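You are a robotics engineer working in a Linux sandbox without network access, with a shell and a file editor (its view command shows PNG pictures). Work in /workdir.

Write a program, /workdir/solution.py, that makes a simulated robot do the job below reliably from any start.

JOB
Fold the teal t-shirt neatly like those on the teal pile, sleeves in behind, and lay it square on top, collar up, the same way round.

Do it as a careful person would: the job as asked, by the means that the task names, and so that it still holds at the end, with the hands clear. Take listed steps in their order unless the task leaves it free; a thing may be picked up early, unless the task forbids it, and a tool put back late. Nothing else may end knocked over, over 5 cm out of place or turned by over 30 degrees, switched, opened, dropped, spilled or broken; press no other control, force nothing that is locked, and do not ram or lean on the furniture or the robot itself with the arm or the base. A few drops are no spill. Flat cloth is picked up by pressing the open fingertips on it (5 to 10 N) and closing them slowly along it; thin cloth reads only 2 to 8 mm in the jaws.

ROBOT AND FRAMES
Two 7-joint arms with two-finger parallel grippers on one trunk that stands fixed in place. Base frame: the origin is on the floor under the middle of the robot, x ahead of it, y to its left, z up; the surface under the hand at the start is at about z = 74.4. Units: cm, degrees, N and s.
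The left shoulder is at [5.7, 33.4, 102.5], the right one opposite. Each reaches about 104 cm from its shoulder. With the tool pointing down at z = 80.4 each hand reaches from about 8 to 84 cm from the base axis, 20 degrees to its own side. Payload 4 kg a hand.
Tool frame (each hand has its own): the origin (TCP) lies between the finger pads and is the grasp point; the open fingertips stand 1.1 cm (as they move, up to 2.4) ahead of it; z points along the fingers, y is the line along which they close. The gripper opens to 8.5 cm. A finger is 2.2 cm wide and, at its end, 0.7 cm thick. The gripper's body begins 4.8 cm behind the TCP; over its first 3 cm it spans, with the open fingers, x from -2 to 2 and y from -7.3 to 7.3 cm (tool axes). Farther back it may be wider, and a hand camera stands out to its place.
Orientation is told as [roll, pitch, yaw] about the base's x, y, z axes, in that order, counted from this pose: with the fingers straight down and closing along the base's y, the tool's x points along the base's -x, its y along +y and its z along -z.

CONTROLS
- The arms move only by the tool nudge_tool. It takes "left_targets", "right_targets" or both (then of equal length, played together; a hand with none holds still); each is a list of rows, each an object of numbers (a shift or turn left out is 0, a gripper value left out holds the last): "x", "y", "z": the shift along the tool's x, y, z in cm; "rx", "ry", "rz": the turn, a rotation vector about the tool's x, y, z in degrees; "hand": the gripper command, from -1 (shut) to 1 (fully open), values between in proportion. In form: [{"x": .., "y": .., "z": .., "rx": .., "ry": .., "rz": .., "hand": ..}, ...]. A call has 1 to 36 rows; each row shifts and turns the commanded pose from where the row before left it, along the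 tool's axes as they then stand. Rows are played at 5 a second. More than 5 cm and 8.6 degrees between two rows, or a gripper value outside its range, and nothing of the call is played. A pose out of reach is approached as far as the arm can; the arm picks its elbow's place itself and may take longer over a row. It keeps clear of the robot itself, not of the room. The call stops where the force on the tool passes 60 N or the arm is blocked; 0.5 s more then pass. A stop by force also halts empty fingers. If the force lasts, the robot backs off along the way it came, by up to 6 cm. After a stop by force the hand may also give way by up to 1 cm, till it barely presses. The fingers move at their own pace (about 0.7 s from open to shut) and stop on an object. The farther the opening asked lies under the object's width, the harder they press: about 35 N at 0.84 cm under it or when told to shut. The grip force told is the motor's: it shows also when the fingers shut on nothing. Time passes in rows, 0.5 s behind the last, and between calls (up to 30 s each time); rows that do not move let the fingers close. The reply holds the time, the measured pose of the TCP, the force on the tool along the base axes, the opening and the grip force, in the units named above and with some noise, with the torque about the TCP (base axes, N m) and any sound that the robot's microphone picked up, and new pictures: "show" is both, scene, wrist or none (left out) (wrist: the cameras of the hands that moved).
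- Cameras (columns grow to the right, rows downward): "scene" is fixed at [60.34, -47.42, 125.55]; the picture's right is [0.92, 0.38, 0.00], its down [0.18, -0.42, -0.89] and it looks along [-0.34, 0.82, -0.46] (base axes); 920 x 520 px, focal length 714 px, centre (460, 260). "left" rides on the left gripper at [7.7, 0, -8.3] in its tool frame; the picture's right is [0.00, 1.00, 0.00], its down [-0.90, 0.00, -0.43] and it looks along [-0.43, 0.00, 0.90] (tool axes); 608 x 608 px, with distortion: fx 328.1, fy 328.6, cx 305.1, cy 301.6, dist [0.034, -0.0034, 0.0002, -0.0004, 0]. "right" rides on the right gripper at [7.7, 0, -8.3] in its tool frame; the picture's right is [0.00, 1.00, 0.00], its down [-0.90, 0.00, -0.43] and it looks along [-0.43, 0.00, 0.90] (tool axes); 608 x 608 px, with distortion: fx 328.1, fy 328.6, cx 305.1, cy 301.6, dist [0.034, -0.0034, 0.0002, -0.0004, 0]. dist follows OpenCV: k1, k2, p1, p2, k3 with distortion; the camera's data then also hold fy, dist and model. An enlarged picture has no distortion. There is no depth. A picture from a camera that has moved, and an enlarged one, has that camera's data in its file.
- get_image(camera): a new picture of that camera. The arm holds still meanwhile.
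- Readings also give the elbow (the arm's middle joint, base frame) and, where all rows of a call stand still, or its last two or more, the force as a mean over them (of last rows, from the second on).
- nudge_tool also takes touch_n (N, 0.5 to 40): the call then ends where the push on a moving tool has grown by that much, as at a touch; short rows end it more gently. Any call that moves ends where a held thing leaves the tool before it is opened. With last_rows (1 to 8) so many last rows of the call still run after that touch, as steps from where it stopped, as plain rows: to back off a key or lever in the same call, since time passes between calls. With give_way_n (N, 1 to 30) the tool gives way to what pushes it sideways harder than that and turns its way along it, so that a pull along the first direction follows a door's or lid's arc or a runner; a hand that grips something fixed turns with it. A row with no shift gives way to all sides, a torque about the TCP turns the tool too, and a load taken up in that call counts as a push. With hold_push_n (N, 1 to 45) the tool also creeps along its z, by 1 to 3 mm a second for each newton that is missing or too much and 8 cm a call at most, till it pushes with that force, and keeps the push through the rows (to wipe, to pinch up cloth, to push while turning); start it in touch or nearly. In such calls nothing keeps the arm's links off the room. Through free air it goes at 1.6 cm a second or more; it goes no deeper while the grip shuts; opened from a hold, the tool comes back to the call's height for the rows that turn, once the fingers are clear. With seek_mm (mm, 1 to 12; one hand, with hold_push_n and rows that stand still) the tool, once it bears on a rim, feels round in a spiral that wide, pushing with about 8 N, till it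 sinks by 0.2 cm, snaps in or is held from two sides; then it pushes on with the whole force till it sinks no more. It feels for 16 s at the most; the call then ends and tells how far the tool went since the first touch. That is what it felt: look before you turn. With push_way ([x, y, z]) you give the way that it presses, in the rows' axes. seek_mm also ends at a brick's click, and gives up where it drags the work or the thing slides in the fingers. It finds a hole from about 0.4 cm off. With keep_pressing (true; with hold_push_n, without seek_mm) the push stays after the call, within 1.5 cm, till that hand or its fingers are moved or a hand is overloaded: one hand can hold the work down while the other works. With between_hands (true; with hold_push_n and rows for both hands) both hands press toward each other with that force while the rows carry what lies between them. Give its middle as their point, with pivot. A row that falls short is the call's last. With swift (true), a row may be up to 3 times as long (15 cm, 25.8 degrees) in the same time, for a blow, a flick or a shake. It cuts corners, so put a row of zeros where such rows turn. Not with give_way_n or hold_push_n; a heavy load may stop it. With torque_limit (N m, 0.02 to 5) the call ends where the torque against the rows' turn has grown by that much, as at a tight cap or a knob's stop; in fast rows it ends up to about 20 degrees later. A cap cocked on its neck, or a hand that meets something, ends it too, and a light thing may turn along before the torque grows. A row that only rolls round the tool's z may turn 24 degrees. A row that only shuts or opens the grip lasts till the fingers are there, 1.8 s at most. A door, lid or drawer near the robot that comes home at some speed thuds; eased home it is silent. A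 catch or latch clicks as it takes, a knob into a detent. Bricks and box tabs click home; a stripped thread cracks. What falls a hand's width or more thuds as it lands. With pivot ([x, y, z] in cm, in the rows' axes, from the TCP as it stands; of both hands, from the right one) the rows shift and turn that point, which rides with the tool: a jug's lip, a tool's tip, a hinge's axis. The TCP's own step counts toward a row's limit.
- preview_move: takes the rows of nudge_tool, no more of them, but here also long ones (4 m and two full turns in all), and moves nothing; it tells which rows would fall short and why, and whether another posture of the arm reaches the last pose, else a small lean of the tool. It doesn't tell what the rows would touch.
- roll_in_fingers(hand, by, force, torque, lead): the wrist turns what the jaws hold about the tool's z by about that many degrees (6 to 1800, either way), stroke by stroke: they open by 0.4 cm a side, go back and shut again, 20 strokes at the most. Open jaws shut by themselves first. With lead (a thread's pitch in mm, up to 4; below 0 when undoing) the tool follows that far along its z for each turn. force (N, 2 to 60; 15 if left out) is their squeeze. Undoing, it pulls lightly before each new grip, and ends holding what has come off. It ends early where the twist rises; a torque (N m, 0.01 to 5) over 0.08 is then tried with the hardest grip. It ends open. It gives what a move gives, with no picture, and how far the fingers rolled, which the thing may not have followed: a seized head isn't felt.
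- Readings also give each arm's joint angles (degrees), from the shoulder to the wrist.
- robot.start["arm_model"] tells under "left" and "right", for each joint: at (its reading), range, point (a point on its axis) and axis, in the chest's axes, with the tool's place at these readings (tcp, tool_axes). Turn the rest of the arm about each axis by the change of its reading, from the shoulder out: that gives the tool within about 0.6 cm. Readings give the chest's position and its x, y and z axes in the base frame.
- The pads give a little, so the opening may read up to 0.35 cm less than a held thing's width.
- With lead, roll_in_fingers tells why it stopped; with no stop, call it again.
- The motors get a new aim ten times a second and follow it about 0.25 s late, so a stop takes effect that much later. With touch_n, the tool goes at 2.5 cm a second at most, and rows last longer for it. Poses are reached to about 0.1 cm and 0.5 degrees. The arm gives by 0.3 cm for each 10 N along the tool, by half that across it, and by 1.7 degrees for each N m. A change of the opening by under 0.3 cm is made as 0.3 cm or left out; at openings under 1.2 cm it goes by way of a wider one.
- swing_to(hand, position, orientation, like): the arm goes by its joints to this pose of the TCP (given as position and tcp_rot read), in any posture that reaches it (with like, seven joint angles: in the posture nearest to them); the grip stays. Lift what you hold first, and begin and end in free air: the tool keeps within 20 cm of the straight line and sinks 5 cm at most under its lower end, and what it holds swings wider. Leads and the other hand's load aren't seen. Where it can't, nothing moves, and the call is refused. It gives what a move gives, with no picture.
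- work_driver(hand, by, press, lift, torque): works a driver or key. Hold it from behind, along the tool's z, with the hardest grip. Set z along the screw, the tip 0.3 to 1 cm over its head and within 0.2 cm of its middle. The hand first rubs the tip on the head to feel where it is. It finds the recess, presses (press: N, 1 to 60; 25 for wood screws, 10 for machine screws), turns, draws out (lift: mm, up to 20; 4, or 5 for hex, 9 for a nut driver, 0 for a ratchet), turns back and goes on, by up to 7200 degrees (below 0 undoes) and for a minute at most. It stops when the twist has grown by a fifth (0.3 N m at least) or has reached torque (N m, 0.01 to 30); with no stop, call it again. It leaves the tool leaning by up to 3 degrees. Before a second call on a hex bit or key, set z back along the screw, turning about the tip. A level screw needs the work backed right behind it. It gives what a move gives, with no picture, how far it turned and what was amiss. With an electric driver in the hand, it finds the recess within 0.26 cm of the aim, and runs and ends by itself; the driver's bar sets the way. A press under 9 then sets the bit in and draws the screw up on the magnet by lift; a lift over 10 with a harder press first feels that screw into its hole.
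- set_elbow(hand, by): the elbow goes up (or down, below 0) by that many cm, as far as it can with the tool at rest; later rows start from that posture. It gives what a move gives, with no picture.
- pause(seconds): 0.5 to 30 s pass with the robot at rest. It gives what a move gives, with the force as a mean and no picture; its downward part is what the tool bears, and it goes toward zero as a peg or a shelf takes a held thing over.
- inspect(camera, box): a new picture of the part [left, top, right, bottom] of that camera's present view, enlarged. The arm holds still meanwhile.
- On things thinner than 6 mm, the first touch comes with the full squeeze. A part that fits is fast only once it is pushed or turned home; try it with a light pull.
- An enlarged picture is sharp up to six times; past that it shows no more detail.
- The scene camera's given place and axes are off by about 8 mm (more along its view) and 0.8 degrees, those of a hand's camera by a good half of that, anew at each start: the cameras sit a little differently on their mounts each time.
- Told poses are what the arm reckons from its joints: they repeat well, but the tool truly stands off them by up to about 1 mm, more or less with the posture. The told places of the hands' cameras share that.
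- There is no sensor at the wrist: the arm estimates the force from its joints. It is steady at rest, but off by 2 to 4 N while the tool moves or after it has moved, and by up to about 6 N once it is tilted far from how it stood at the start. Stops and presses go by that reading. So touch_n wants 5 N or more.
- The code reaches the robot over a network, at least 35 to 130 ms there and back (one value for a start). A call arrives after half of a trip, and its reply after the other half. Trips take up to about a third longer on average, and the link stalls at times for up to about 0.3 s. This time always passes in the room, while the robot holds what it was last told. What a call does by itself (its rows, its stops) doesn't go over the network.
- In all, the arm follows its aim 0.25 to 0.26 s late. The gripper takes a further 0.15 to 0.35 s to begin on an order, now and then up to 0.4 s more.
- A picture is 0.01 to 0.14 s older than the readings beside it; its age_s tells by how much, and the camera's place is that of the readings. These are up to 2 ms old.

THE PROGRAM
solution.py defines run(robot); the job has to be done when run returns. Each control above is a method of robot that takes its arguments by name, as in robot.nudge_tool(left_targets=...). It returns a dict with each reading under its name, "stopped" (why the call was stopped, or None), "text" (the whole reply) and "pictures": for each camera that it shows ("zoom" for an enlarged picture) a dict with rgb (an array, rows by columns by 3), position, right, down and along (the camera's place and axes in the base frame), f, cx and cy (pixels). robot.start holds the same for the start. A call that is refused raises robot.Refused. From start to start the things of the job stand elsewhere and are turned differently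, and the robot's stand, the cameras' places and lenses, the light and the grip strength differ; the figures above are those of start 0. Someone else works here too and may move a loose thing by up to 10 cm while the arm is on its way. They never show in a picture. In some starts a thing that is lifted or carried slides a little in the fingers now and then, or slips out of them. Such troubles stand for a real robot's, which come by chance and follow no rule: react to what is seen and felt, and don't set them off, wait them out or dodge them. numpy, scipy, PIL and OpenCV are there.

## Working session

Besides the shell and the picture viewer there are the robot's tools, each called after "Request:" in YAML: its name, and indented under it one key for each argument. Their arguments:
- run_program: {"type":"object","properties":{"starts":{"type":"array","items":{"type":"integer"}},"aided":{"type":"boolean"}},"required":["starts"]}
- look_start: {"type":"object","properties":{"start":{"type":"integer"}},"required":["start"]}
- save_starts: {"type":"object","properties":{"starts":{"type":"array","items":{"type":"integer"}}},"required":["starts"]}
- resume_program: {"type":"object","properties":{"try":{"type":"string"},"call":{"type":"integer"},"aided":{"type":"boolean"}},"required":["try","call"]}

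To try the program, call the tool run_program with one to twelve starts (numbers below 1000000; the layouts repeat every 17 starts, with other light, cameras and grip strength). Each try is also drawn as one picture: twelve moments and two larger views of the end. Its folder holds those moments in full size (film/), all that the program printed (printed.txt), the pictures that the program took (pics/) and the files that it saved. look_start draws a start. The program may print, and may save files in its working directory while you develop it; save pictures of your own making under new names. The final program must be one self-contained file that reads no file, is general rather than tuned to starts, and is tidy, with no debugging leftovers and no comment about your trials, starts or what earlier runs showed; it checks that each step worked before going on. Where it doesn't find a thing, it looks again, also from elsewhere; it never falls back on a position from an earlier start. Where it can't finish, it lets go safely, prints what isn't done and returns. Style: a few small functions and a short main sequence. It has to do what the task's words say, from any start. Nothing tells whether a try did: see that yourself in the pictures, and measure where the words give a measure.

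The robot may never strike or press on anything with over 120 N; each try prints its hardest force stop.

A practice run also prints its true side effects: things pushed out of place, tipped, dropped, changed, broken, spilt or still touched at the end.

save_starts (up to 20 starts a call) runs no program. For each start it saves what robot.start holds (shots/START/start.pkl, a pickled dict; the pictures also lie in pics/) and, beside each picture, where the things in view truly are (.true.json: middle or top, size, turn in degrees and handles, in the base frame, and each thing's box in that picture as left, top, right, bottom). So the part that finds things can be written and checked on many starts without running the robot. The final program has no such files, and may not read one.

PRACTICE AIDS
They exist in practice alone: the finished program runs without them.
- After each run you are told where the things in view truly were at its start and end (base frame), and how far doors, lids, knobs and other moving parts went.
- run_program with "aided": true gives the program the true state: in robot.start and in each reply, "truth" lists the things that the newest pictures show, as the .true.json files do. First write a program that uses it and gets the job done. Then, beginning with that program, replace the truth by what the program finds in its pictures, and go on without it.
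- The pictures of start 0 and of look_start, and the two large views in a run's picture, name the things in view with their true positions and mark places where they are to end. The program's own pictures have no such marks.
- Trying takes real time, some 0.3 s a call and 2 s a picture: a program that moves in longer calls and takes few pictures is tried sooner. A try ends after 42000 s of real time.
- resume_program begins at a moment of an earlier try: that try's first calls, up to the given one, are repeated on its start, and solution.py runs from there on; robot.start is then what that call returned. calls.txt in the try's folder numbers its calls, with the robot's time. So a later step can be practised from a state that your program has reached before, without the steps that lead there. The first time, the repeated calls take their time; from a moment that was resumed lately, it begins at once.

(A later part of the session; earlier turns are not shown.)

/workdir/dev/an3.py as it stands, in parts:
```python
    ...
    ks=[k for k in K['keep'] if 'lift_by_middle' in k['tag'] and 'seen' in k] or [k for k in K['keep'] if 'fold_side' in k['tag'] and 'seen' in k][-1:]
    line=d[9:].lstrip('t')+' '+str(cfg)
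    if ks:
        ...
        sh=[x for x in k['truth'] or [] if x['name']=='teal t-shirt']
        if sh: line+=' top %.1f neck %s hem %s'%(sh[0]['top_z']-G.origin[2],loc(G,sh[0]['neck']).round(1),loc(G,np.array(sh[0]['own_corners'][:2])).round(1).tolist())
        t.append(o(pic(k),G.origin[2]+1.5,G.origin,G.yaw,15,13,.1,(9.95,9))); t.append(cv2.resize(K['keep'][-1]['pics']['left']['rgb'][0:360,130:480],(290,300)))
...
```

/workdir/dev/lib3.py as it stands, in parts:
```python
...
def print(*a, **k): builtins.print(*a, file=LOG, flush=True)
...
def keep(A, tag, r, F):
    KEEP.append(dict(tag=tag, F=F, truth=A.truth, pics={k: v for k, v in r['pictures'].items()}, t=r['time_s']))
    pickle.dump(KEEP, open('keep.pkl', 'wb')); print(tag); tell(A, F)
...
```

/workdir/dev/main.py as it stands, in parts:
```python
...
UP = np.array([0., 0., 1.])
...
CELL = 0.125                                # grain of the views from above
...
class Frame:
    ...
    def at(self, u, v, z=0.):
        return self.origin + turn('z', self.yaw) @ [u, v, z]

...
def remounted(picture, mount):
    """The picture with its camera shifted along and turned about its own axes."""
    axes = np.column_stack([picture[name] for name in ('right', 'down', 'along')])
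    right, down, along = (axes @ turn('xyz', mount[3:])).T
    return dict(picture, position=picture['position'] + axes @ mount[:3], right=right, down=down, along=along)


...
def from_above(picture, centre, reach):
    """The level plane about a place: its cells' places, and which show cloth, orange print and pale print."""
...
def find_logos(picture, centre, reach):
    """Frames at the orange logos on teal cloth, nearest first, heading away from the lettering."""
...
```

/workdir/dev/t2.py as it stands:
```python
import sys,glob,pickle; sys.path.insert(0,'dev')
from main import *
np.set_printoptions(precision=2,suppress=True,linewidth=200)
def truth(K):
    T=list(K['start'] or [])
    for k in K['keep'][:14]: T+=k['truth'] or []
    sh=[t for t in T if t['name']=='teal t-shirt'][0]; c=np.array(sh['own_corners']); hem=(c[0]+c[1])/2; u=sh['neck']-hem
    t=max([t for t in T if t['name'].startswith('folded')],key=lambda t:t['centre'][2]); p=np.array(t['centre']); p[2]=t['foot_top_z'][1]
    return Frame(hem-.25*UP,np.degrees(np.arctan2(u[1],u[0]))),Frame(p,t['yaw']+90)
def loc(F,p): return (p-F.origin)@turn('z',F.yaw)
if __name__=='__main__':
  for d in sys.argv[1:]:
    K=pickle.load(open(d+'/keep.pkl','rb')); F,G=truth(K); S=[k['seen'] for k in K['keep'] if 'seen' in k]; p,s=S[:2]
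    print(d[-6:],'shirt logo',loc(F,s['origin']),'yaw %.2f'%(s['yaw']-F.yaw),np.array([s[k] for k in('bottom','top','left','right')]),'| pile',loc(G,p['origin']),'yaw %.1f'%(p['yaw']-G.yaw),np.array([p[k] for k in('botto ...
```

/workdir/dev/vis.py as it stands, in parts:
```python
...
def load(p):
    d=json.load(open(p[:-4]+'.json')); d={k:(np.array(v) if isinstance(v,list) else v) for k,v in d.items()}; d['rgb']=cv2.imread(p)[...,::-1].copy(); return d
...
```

Request:
run_program:
  starts: [170021,170038,170024,170041,170025,170027,170033,170017,170018,170022,170031,170029]
  aided: true

```text
start 170021: the program ran to its end; ended at 156 s after 86 calls; force stops 0; side effects: none; picture: runs/014_start170021/film.png
truly, at the start (base frame, cm): teal t-shirt middle [51.9, -9.6, 74.0], its own corners (two of the hem, then the upper outer ends) [[30.7, 4.4, 74.0], [32.2, -25.7, 74.0], [63.2, -32.1, 74.1], [60.8, 13.9, 74.1]], the middle of its top edge [69.9, -8.7, 74.0], 100% lying open; folded teal t-shirt middle [44.7, -51.6, 78.9], turned -116.0 degrees; folded teal t-shirt middle [44.0, -52.2, 76.8], turned -114.0 degrees; folded teal t-shirt middle [44.8, -51.8, 74.8], turned -117.0 degrees
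truly, at the end (base frame, cm): teal t-shirt middle [43.9, -51.0, 81.5], its own corners (two of the hem, then the upper outer ends) [[52.0, -52.3, 80.6], [49.7, -53.5, 81.3], [48.8, -47.9, 81.9], [47.9, -52.5, 82.3]], the middle of its top edge [52.9, -55.8, 80.1], 27% lying open; folded teal t-shirt middle [44.7, -51.6, 78.9], turned -116.0 degrees; folded teal t-shirt middle [44.0, -52.2, 76.8], turned -114.0 degrees; folded teal t-shirt middle [44.8, -51.8, 74.8], turned -117.0 degrees
The shirt lies folded on the pile.

start 170038: the program ran to its end; ended at 140 s after 86 calls; force stops 0; side effects: none; picture: runs/014_start170038/film.png
truly, at the start (base frame, cm): teal t-shirt middle [51.9, -9.6, 73.3], its own corners (two of the hem, then the upper outer ends) [[30.7, 4.4, 73.2], [32.2, -25.7, 73.3], [63.2, -32.1, 73.3], [60.8, 13.9, 73.3]], the middle of its top edge [69.9, -8.7, 73.2], 100% lying open; folded teal t-shirt middle [44.7, -51.6, 78.1], turned -116.0 degrees; folded teal t-shirt middle [44.0, -52.2, 76.0], turned -114.0 degrees; folded teal t-shirt middle [44.8, -51.8, 74.0], turned -117.0 degrees
truly, at the end (base frame, cm): teal t-shirt middle [44.5, -51.4, 80.4], its own corners (two of the hem, then the upper outer ends) [[54.2, -51.2, 79.7], [50.7, -58.2, 80.1], [49.8, -49.4, 80.8], [48.9, -52.6, 79.6]], the middle of its top edge [53.5, -55.9, 79.2], 28% lying open; folded teal t-shirt middle [44.7, -51.5, 78.1], turned -116.0 degrees; folded teal t-shirt middle [44.0, -52.2, 76.0], turned -114.0 degrees; folded teal t-shirt middle [44.8, -51.8, 74.0], turned -117.0 degrees
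The shirt lies folded on the pile.

start 170024: the program ran to its end; ended at 139 s after 86 calls; force stops 0; side effects: none; picture: runs/014_start170024/film.png
truly, at the start (base frame, cm): teal t-shirt middle [51.3, 8.4, 73.6], its own corners (two of the hem, then the upper outer ends) [[31.0, 23.7, 73.6], [30.6, -6.4, 73.7], [61.1, -14.8, 73.7], [61.7, 31.3, 73.7]], the middle of its top edge [69.3, 8.1, 73.6], 100% lying open; folded teal t-shirt middle [43.4, -35.9, 78.5], turned -127.0 degrees; folded teal t-shirt middle [42.3, -36.1, 76.4], turned -126.0 degrees; folded teal t-shirt middle [43.1, -35.8, 74.4], turned -129.0 degrees
truly, at the end (base frame, cm): teal t-shirt middle [42.7, -35.6, 80.9], its own corners (two of the hem, then the upper outer ends) [[50.9, -36.9, 81.5], [45.2, -46.3, 80.3], [48.7, -33.8, 81.8], [46.5, -38.1, 80.0]], the middle of its top edge [49.7, -42.8, 79.7], 28% lying open; folded teal t-shirt middle [43.4, -35.8, 78.5], turned -127.0 degrees; folded teal t-shirt middle [42.3, -36.1, 76.4], turned -126.0 degrees; folded teal t-shirt middle [43.1, -35.8, 74.4], turned -129.0 degrees
The shirt lies folded on the pile.

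start 170041: the program ran to its end; ended at 144 s after 86 calls; force stops 0; side effects: none; picture: runs/014_start170041/film.png
truly, at the start (base frame, cm): teal t-shirt middle [51.3, 8.4, 74.6], its own corners (two of the hem, then the upper outer ends) [[31.0, 23.7, 74.6], [30.6, -6.4, 74.6], [61.1, -14.8, 74.7], [61.7, 31.3, 74.7]], the middle of its top edge [69.3, 8.1, 74.5], 100% lying open; folded teal t-shirt middle [43.4, -35.9, 79.5], turned -127.0 degrees; folded teal t-shirt middle [42.3, -36.1, 77.4], turned -126.0 degrees; folded teal t-shirt middle [43.1, -35.8, 75.4], turned -129.0 degrees
truly, at the end (base frame, cm): teal t-shirt middle [42.9, -35.7, 81.9], its own corners (two of the hem, then the upper outer ends) [[50.4, -36.5, 82.8], [45.6, -44.9, 81.2], [48.8, -36.8, 82.9], [45.0, -39.4, 80.9]], the middle of its top edge [50.9, -41.8, 80.6], 29% lying open; folded teal t-shirt middle [43.4, -35.8, 79.5], turned -127.0 degrees; folded teal t-shirt middle [42.3, -36.1, 77.4], turned -126.0 degrees; folded teal t-shirt middle [43.1, -35.8, 75.4], turned -129.0 degrees
The shirt lies folded on the pile.

start 170025: the program ran to its end; ended at 136 s after 86 calls; force stops 0; side effects: none; picture: runs/014_start170025/film.png
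truly, at the start (base frame, cm): teal t-shirt middle [51.9, 2.6, 73.6], its own corners (two of the hem, then the upper outer ends) [[27.5, 9.8, 73.6], [37.7, -18.5, 73.7], [69.2, -15.6, 73.7], [53.5, 27.7, 73.7]], the middle of its top edge [68.8, 8.8, 73.6], 100% lying open; folded teal t-shirt middle [59.0, -36.4, 78.5], turned -82.0 degrees; folded teal t-shirt middle [59.1, -37.1, 76.4], turned -81.0 degrees; folded teal t-shirt middle [59.6, -36.4, 74.4], turned -83.0 degrees
truly, at the end (base frame, cm): teal t-shirt middle [58.1, -36.3, 80.8], its own corners (two of the hem, then the upper outer ends) [[65.7, -28.5, 80.0], [67.6, -42.0, 80.2], [62.5, -31.7, 80.7], [62.3, -37.5, 80.0]], the middle of its top edge [67.8, -34.1, 79.7], 29% lying open; folded teal t-shirt middle [59.0, -36.4, 78.5], turned -82.0 degrees; folded teal t-shirt middle [59.1, -37.1, 76.4], turned -81.0 degrees; folded teal t-shirt middle [59.6, -36.4, 74.4], turned -83.0 degrees
The shirt lies folded on the pile.

start 170027: the program ran to its end; ended at 150 s after 86 calls; force stops 0; side effects: none; picture: runs/014_start170027/film.png
truly, at the start (base frame, cm): teal t-shirt middle [54.5, -9.5, 74.4], its own corners (two of the hem, then the upper outer ends) [[31.0, 0.2, 74.4], [38.2, -29.0, 74.5], [69.8, -29.4, 74.5], [58.8, 15.3, 74.5]], the middle of its top edge [72.0, -5.2, 74.4], 100% lying open; folded teal t-shirt middle [54.7, -44.6, 79.3], turned -84.0 degrees; folded teal t-shirt middle [54.7, -45.0, 77.2], turned -83.0 degrees; folded teal t-shirt middle [55.1, -44.3, 75.2], turned -86.0 degrees
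truly, at the end (base frame, cm): teal t-shirt middle [54.6, -44.8, 81.7], its own corners (two of the hem, then the upper outer ends) [[62.6, -41.6, 81.1], [62.8, -46.0, 81.2], [57.0, -40.3, 81.6], [58.8, -44.9, 82.0]], the middle of its top edge [64.8, -44.5, 80.2], 27% lying open; folded teal t-shirt middle [54.7, -44.6, 79.3], turned -84.0 degrees; folded teal t-shirt middle [54.7, -45.0, 77.2], turned -83.0 degrees; folded teal t-shirt middle [55.1, -44.3, 75.2], turned -86.0 degrees
The shirt lies folded on the pile.

start 170033: the program ran to its end; ended at 161 s after 86 calls; force stops 0; side effects: none; picture: runs/014_start170033/film.png
truly, at the start (base frame, cm): teal t-shirt middle [53.3, -6.3, 74.5], its own corners (two of the hem, then the upper outer ends) [[29.3, 2.2, 74.4], [38.1, -26.6, 74.5], [69.7, -25.4, 74.5], [56.3, 18.7, 74.5]], the middle of its top edge [70.6, -1.1, 74.4], 100% lying open; folded teal t-shirt middle [44.2, -49.6, 79.3], turned -70.0 degrees; folded teal t-shirt middle [44.2, -50.0, 77.3], turned -69.0 degrees; folded teal t-shirt middle [44.5, -49.1, 75.2], turned -71.0 degrees
truly, at the end (base frame, cm): teal t-shirt middle [43.8, -50.0, 82.0], its own corners (two of the hem, then the upper outer ends) [[46.6, -39.1, 80.9], [51.9, -52.4, 82.5], [48.9, -48.0, 81.2], [47.7, -48.3, 80.9]], the middle of its top edge [53.5, -47.1, 80.5], 29% lying open; folded teal t-shirt middle [44.2, -49.6, 79.3], turned -70.0 degrees; folded teal t-shirt middle [44.2, -50.0, 77.3], turned -69.0 degrees; folded teal t-shirt middle [44.5, -49.1, 75.2], turned -71.0 degrees
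The shirt lies folded on the pile.

start 170017: the program ran to its end; ended at 142 s after 86 calls; force stops 0; side effects: none; picture: runs/014_start170017/film.png
truly, at the start (base frame, cm): teal t-shirt middle [52.0, 16.7, 73.7], its own corners (two of the hem, then the upper outer ends) [[31.3, 31.4, 73.7], [31.8, 1.2, 73.7], [62.5, -6.2, 73.8], [61.7, 39.9, 73.8]], the middle of its top edge [70.0, 17.0, 73.7], 100% lying open; folded teal t-shirt middle [52.4, -32.5, 78.6], turned -103.0 degrees; folded teal t-shirt middle [51.9, -33.3, 76.5], turned -102.0 degrees
truly, at the end (base frame, cm): teal t-shirt middle [52.1, -32.8, 81.0], its own corners (two of the hem, then the upper outer ends) [[60.5, -32.3, 80.3], [59.6, -36.6, 81.0], [57.2, -29.3, 81.5], [56.0, -33.4, 80.6]], the middle of its top edge [61.7, -35.5, 79.6], 27% lying open; folded teal t-shirt middle [52.4, -32.5, 78.6], turned -103.0 degrees; folded teal t-shirt middle [51.9, -33.3, 76.5], turned -102.0 degrees; folded teal t-shirt middle [52.5, -32.8, 74.5], turned -104.0 degrees
The shirt lies folded on the pile.

start 170018: the program ran to its end; ended at 140 s after 86 calls; force stops 0; side effects: none; picture: runs/014_start170018/film.png
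truly, at the start (base frame, cm): teal t-shirt middle [50.8, 3.5, 74.0], its own corners (two of the hem, then the upper outer ends) [[30.2, 18.5, 73.9], [30.4, -11.6, 74.0], [61.0, -19.5, 74.0], [60.8, 26.6, 74.0]], the middle of its top edge [68.8, 3.6, 73.9], 100% lying open; folded teal t-shirt middle [49.8, -38.8, 78.8], turned -83.0 degrees; folded teal t-shirt middle [49.8, -39.2, 76.8], turned -82.0 degrees; folded teal t-shirt middle [50.3, -38.5, 74.7], turned -84.0 degrees
truly, at the end (base frame, cm): teal t-shirt middle [49.8, -38.7, 81.1], its own corners (two of the hem, then the upper outer ends) [[55.9, -34.3, 81.5], [59.4, -44.2, 80.3], [52.0, -33.8, 82.6], [55.1, -40.4, 81.0]], the middle of its top edge [59.6, -36.8, 79.9], 29% lying open; folded teal t-shirt middle [49.8, -38.8, 78.8], turned -83.0 degrees; folded teal t-shirt middle [49.8, -39.2, 76.8], turned -82.0 degrees; folded teal t-shirt middle [50.3, -38.5, 74.7], turned -84.0 degrees
The shirt lies folded on the pile.

start 170022: the program ran to its end; ended at 132 s after 86 calls; force stops 0; side effects: none; picture: runs/014_start170022/film.png
truly, at the start (base frame, cm): teal t-shirt middle [52.2, 3.7, 74.4], its own corners (two of the hem, then the upper outer ends) [[29.6, 15.3, 74.3], [34.3, -14.4, 74.4], [65.8, -17.4, 74.4], [58.5, 28.0, 74.4]], the middle of its top edge [70.0, 6.6, 74.3], 100% lying open; folded teal t-shirt middle [46.4, -42.4, 79.2], turned -69.0 degrees; folded teal t-shirt middle [46.5, -42.8, 77.1], turned -68.0 degrees; folded teal t-shirt middle [46.8, -41.9, 75.1], turned -71.0 degrees
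truly, at the end (base frame, cm): teal t-shirt middle [45.7, -42.4, 81.8], its own corners (two of the hem, then the upper outer ends) [[51.7, -36.6, 80.9], [52.0, -40.8, 81.2], [47.5, -36.7, 82.7], [49.9, -38.4, 81.6]], the middle of its top edge [55.1, -39.1, 80.4], 27% lying open; folded teal t-shirt middle [46.4, -42.4, 79.2], turned -69.0 degrees; folded teal t-shirt middle [46.5, -42.8, 77.1], turned -68.0 degrees; folded teal t-shirt middle [46.8, -41.9, 75.1], turned -71.0 degrees
The shirt lies folded on the pile.

start 170031: the program ran to its end; ended at 151 s after 90 calls; force stops 0; side effects: none; picture: runs/014_start170031/film.png
truly, at the start (base frame, cm): teal t-shirt middle [55.9, -9.3, 74.0], its own corners (two of the hem, then the upper outer ends) [[36.5, 7.2, 73.9], [34.5, -22.9, 74.0], [64.5, -32.9, 74.0], [67.6, 13.0, 74.0]], the middle of its top edge [73.9, -10.5, 73.9], 100% lying open; folded teal t-shirt middle [37.8, -47.2, 78.8], turned -80.0 degrees; folded teal t-shirt middle [37.8, -47.6, 76.8], turned -79.0 degrees; folded teal t-shirt middle [38.2, -46.8, 74.7], turned -81.0 degrees
truly, at the end (base frame, cm): teal t-shirt middle [37.1, -47.3, 81.4], its own corners (two of the hem, then the upper outer ends) [[44.5, -45.0, 81.8], [44.7, -47.0, 81.1], [40.1, -41.7, 81.7], [41.8, -47.1, 82.1]], the middle of its top edge [46.9, -46.3, 80.0], 27% lying open; folded teal t-shirt middle [37.8, -47.2, 78.8], turned -80.0 degrees; folded teal t-shirt middle [37.8, -47.6, 76.8], turned -79.0 degrees; folded teal t-shirt middle [38.2, -46.8, 74.7], turned -81.0 degrees
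The shirt lies folded on the pile.

start 170029: the program ran to its end; ended at 131 s after 86 calls; force stops 0; side effects: none; picture: runs/014_start170029/film.png
truly, at the start (base frame, cm): teal t-shirt middle [49.3, 14.5, 75.0], its own corners (two of the hem, then the upper outer ends) [[29.8, 30.7, 75.0], [28.0, 0.7, 75.1], [58.0, -9.1, 75.1], [60.8, 36.8, 75.1]], the middle of its top edge [67.3, 13.3, 75.0], 100% lying open; folded teal t-shirt middle [47.8, -29.9, 79.9], turned -57.0 degrees; folded teal t-shirt middle [47.9, -31.1, 77.8], turned -56.0 degrees; folded teal t-shirt middle [48.0, -30.1, 75.8], turned -59.0 degrees
truly, at the end (base frame, cm): teal t-shirt middle [47.4, -30.8, 82.4], its own corners (two of the hem, then the upper outer ends) [[50.5, -24.3, 83.0], [56.5, -29.6, 81.6], [50.1, -25.4, 83.0], [52.3, -29.2, 82.5]], the middle of its top edge [56.4, -26.3, 81.1], 29% lying open; folded teal t-shirt middle [47.8, -29.9, 79.9], turned -57.0 degrees; folded teal t-shirt middle [47.9, -31.1, 77.8], turned -56.0 degrees; folded teal t-shirt middle [48.0, -30.1, 75.8], turned -59.0 degrees
The shirt lies folded on the pile.
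```

```bash
cd /workdir; python3 - <<'E'
s=open('dev/an3.py').read()
s=s.replace("""line+=' top %.1f neck %s hem %s'%(sh[0]['top_z']-G.origin[2],loc(G,sh[0]['neck']).round(1),loc(G,np.array(sh[0]['own_corners'][:2])).round(1).tolist())""","""line+=' top %.1f neck %.1f hem %s'%(sh[0]['top_z']-G.origin[2],loc(G,sh[0]['neck'])[1],loc(G,np.array(sh[0]['own_corners'][:2]))[:,1].round(1))
        L=[l for l in open(d+'/log.txt') if 'hover>go' in l]; line+=' '+' '.join(re.findall(r'w\\d\\.\\d+',L[0]))""")
s=s.replace("d[9:].lstrip('t')","d.split('start')[1]").replace("str(cfg)","' '.join('%g'%c if not isinstance(c,str) else c for c in cfg)")
open('dev/an3.py','w').write(s)
E
python3 dev/an3.py pics/m.png 3 runs/014*
```

```text
170017 13 2.6 5.3 9.5 -0.2 0.6 strip 16.4 16.2 15.8 15.5 15.3 off 0.1 | a -9.3..10.3 v -8.8..7.9 w 16.4 16.1 16.4 16.7 fill 0.92 logo [ 0.6 -0.9] yaw 0.6 top 3.7 neck -0.8 hem [ 2.  -2.4] w0.64 w0.69
170018 13 3.6 4 6.5 -0.2 0.6 strip 16.6 16.1 15.7 15.4 15.4 off 0.2 | a -9.1..11.0 v -8.9..9.7 w 16.1 16.3 17.7 18.6 fill 0.86 logo [ 0.7 -0. ] yaw 3.5 top 3.9 neck 0.9 hem [ 3.8 -6.4] w0.59 w0.59
170021 21 3.6 5.3 6.5 -0.2 1.5 strip 15.1 16.4 16.3 15.9 16.1 off 0.4 | a -9.9..10.1 v -8.5..8.3 w 16.5 16.2 16.3 16.2 fill 0.91 logo [ 0.2 -0.9] yaw 1.1 top 4.0 neck -0.3 hem [2.4 0.4] w0.60 w0.68
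170022 21 2.6 5.3 6.5 -0.2 1.5 strip 16.1 16.1 15.8 15.8 15.9 off 0.0 | a -9.6..10.3 v -8.6..8.8 w 17.0 16.7 16.8 16.9 fill 0.91 logo [ 0.1 -0.2] yaw 1.6 top 3.7 neck 0.1 hem [ 3.6 -0.4] w0.60 w0.76
170024 13 2.6 5.3 6.5 0.3 1.5 strip 16.8 16.4 15.8 15.6 15.4 off 0.1 | a -9.7..10.1 v -9.6..8.5 w 16.2 16.5 17.4 18.1 fill 0.89 logo [-0.1 -0.9] yaw -1.6 top 3.3 neck -1.6 hem [ 3.8 -7.1] w0.60 w0.56
170025 21 2.6 4 9.5 0.3 1.5 strip 16.3 15.9 15.6 15.2 15.2 off -0.3 | a -9.9..10.2 v -9.0..10.0 w 16.5 16.9 17.9 18.7 fill 0.86 logo [-0.7  0.4] yaw 1.0 top 3.7 neck 1.2 hem [ 7.  -6.6] w0.43 w0.59
170027 13 3.6 5.3 6.5 -0.2 1.5 strip 16.5 16.5 16.1 15.9 15.8 off 0.3 | a -9.2..10.4 v -8.7..8.1 w 16.5 16.2 16.3 16.6 fill 0.92 logo [ 0.8 -0.8] yaw -0.5 top 3.5 neck -0.8 hem [ 2.3 -2.1] w0.69 w0.69
170029 13 3.6 4 6.5 -0.2 0.6 strip 16.7 16.7 16.6 16.3 16.1 off 0.6 | a -10.0..9.9 v -10.0..8.6 w 17.5 17.5 18.0 18.4 fill 0.90 logo [-0.2 -1.2] yaw -1.8 top 3.8 neck -1.4 hem [ 3.4 -4.2] w0.60 w0.60
170031 21 2.6 5.3 6.5 -0.2 0.6 strip 15.0 15.4 15.6 15.6 15.5 off 0.2 | a -9.8..10.1 v -8.3..8.2 w 16.2 15.7 15.9 15.9 fill 0.91 logo [ 0.  -0.5] yaw 0.6 top 3.8 neck -0.6 hem [ 1.1 -0.9] w0.72 w0.72
170033 13 2.6 4 6.5 0.3 0.6 strip 16.1 16.4 16.4 16.1 15.6 off 0.5 | a -9.4..11.0 v -9.0..10.1 w 17.2 17.3 18.2 19.2 fill 0.86 logo [ 0.7 -0.6] yaw 3.9 top 4.3 neck -0.7 hem [ 9.1 -5.2] w0.61 w0.61
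170038 13 2.6 5.3 9.5 0.3 1.5 strip 16.4 16.5 16.2 16.1 15.9 off 0.1 | a -9.4..10.4 v -9.2..9.2 w 17.1 16.6 17.5 18.3 fill 0.89 logo [ 0.1 -0. ] yaw 0.1 top 3.4 neck -0.1 hem [ 4.4 -3.4] w0.59 w0.65
170041 13 2.6 4 6.5 0.3 1.5 strip 16.3 16.3 16.0 15.7 15.8 off 0.3 | a -9.6..10.3 v -9.5..9.1 w 16.5 17.0 17.7 18.7 fill 0.89 logo [ 0.4 -0.4] yaw 0.4 top 4.0 neck -0.3 hem [ 3.7 -5.9] w0.44 w0.51
```

View /workdir/pics/m.png

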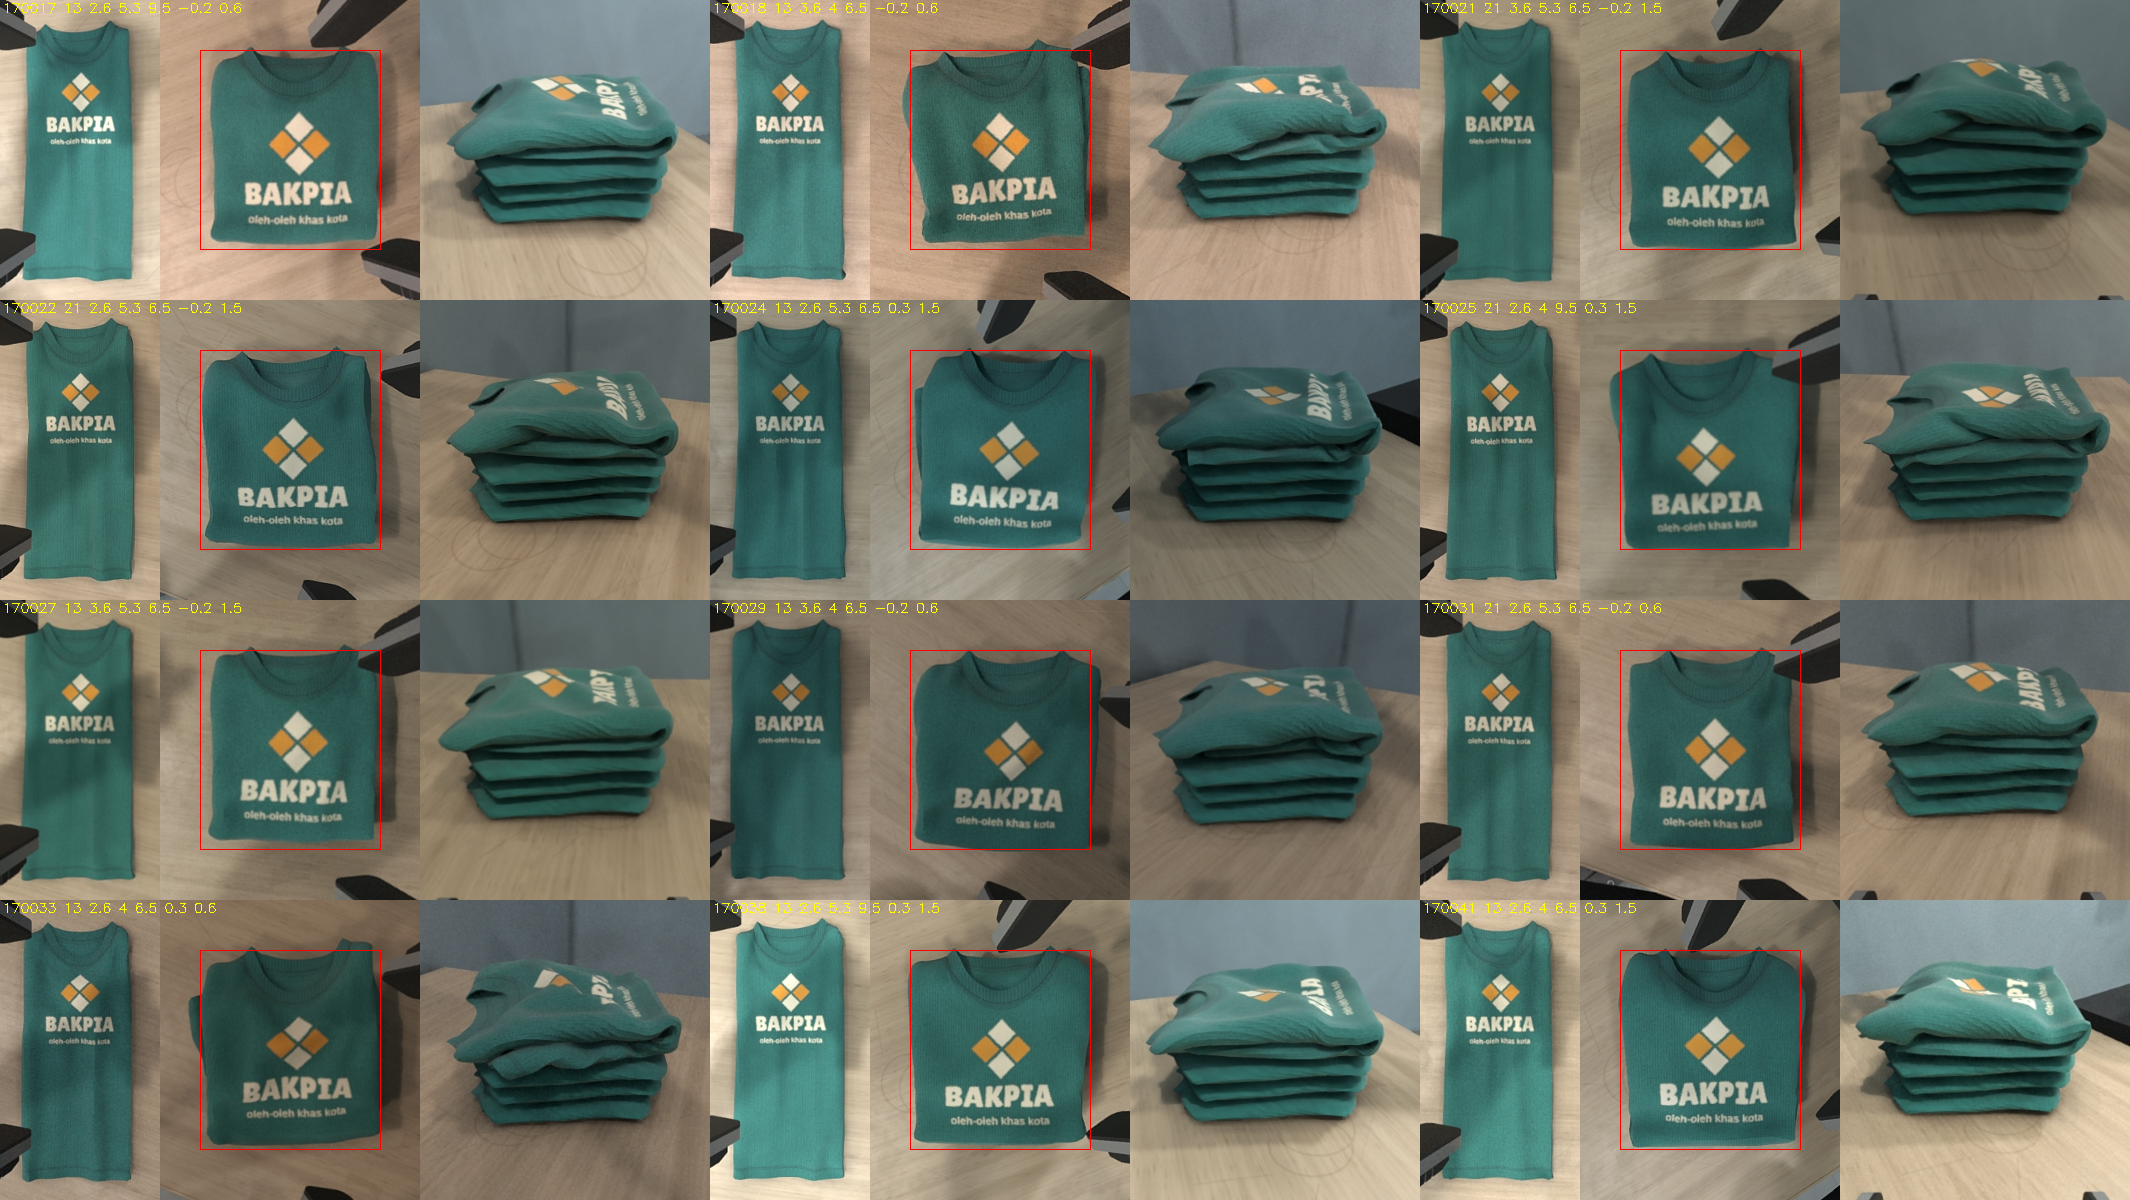

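```bash
cd /workdir; grep -n "REFUSED\|TROUBLE" runs/014*/log.txt | cut -c1-300; awk '{print $1}' runs/014_start170031/log.txt > /tmp/a; awk '{print $1}' runs/014_start170029/log.txt > /tmp/b; diff /tmp/a /tmp/b; grep hover runs/014_start170031/log.txt | cut -c1-220; grep -h get_ready runs/014*/log.txt | awk '{printf $2" "}'; echo; python3 - <<'E'
import sys,glob,pickle; sys.path.insert(0,'dev')
from t2 import *
out={}
for d in sorted(glob.glob('runs/01[34]*')):
    K=pickle.load(open(d+'/keep.pkl','rb')); S=[k['seen'] for k in K['keep'] if 'seen' in k]; cur={'right':S[0],'left':S[1]}
    for i,k in enumerate(K['keep'][:-1]):
        (h,p),=k['pics'].items(); p=remounted(p,K['mount'][h]); tag=k['tag']
        if 'seen' in k and 'check' not in tag: cur[h]=k['seen']
        name='cal%d'%(i//2) if 'find_things' in tag else 'hover' if 'hover' in tag else 'take'+tag[:8] if 'take' in tag else 'check' if 'check' in tag else 'meas'
        s=cur['left' if 'take' in tag else h]; c=s['origin']+(2*UP if name=='check' else 0)
        places,_,o,pale=from_above(p,c,5); cells=places[o]
        if len(cells)<20: continue
        w,V=np.linalg.eigh(np.cov(cells[:,:2].T)); a=(np.degrees(np.arctan2(V[1,0],V[0,0]))-s['yaw']+90)%180-90
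        out.setdefault(name+h[0],[]).append([len(cells)*CELL**2,np.sqrt(w[1]/w[0]),np.linalg.norm(cells.mean(0)-c),a])
for k,v in out.items(): print(k,len(v),np.min(v,0),np.max(v,0))
E
```

```text
5,6d4
< find_things>search>go_to_look>go
< find_things>search>go_to_look
lay_on_pile>hover>go                     t=131.6 l [48.36, -38.58, 101.99] [0.0, 66.2, 99.6] F[-2.4, -2.1, 3.8] w0.72 g15 | r [50.14, -51.73, 102.28] [12.3, 49.0, -75.9] F[-0.7, 2.1, -0.7] w0.72 g16 | 
t=3.4 t=8.0 t=1.4 t=3.0 t=4.0 t=18.8 t=2.9 t=5.9 t=1.7 t=4.6 t=1.4 t=4.7 t=3.8 t=18.3 t=1.4 t=5.2 t=3.9 t=18.8 t=4.0 t=18.4 t=1.9 t=5.2 t=2.5 t=5.8 
cal0l 18 [ 5.77  3.11  0.01 -0.54] [6.91 3.42 0.12 0.4 ]
cal0r 15 [ 5.11  3.09  0.01 -5.44] [ 6.94  3.55  0.12 -0.17]
cal1l 18 [ 6.03  3.1   0.01 -0.59] [6.92 3.35 0.14 0.27]
cal1r 18 [ 4.77  2.98  0.02 -4.07] [7.02 3.39 0.09 4.64]
cal2l 18 [ 5.94  3.1   0.   -0.77] [7.   3.33 0.08 0.41]
cal2r 18 [ 4.67  2.85  0.   -0.68] [6.67 3.23 0.06 5.28]
cal3l 18 [ 6.    3.11  0.01 -0.63] [7.   3.34 0.09 0.49]
cal3r 16 [ 4.86  2.79  0.01 -5.23] [6.45 3.31 0.07 2.27]
cal4l 18 [ 5.8   3.11  0.   -0.82] [6.98 3.35 0.09 0.12]
cal4r 18 [ 5.06  2.84  0.02 -4.13] [6.66 3.3  0.1  1.03]
cal5l 18 [ 5.94  3.09  0.   -0.68] [6.94 3.36 0.07 0.45]
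cal5r 17 [ 5.2   2.97  0.01 -2.12] [ 6.92  3.45  0.06 -0.97]
measr 40 [ 5.22  3.    0.01 -2.13] [ 6.91  3.4   0.04 -0.96]
measl 90 [ 5.59  3.04  0.   -2.93] [6.98 3.39 0.06 1.89]
takefold_firr 9 [ 6.75  3.07  0.03 -0.38] [7.38 3.16 0.23 0.05]
takefold_secr 6 [6.22 3.09 0.02 0.71] [6.59 3.27 0.34 1.81]
takelay_on_pl 18 [ 6.25  2.74  0.04 -9.44] [7.98 3.35 0.69 5.68]
takelay_on_pr 18 [ 6.34  2.86  0.04 -8.2 ] [8.11 3.17 0.65 6.58]
hoverr 18 [ 4.95  2.98  0.01 -5.26] [ 6.78  3.45  0.13 -3.38]
checkr 11 [ 6.31  3.05  0.82 -5.47] [7.7  3.45 1.79 2.4 ]
takefold_firl 9 [ 6.61  3.07  0.04 -0.41] [ 7.33  3.18  0.3  -0.  ]
takefold_secl 12 [6.27 3.01 0.08 0.09] [7.55 3.24 0.5  1.98]
cal6l 1 [ 6.86  3.14  0.04 -0.39] [ 6.86  3.14  0.04 -0.39]
cal6r 1 [ 6.08  3.18  0.02 -1.53] [ 6.08  3.18  0.02 -1.53]
```

```bash
cd /workdir; python3 - <<'E'
import sys,glob,pickle; sys.path.insert(0,'dev')
from t2 import *
from an import o
out={'left':[],'right':[]}
def add(h,p,c,yaw):
    L=find_logos(p,c,10)[0]; im=o(p,c[2],L.origin,yaw,20,20).astype(float); at=lambda u,v:im[int((20-u)*10)-3:int((20-u)*10)+4,int((20-v)*10)-3:int((20-v)*10)+4].mean((0,1))
    rb=lambda x:(x[0]-x[2])/(x[0]+x[2]+10); gr=lambda x:(x[1]-x[0])/(x[0]+x[1]+10)
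    out[h].append([rb(at(0,1.5)),rb(at(1.5,0)),gr(at(1.5,0)),gr(at(2,5)),gr(at(15,0)),rb(at(15,0)),at(2,5)[1]])
for d in sorted(glob.glob('runs/00[89]*')+glob.glob('runs/01[0134]*')):
    try: K=pickle.load(open(d+'/keep.pkl','rb'))
    except Exception: continue
    if isinstance(K,list):
        k=K[0]; hem,u,v,yaw=k['F']; add('left',k['pics']['left'],hem+28*u,yaw)
        t=max([t for t in k['truth'] if t['name'].startswith('folded')],key=lambda t:t['centre'][2]); add('right',k['pics']['right'],np.array(t['centre'])+.7*UP,t['yaw']+90)
    else:
        for k in [k for k in K['keep'] if 'seen' in k][:2]:
            (h,p),=k['pics'].items(); add(h,p,k['seen']['origin'],k['seen']['yaw'])
print('orange rb, cream rb, cream gr, teal gr, table gr, table rb, teal g')
for k,v in out.items(): print(k,len(v),np.min(v,0),np.mean(v,0),np.max(v,0))
E
```

```text
orange rb, cream rb, cream gr, teal gr, table gr, table rb, teal g
left 65 [ 0.48  0.01 -0.06  0.26 -0.09  0.07 62.43] [ 0.53  0.07 -0.01  0.3  -0.05  0.13 95.9 ] [  0.59   0.16   0.02   0.35  -0.02   0.21 134.55]
right 65 [ 0.49  0.01 -0.06  0.31 -0.09 -0.03 65.76] [ 0.55  0.07 -0.01  0.35 -0.05  0.13 91.65] [  0.6    0.13   0.03   0.39   0.04   0.2  116.02]
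```

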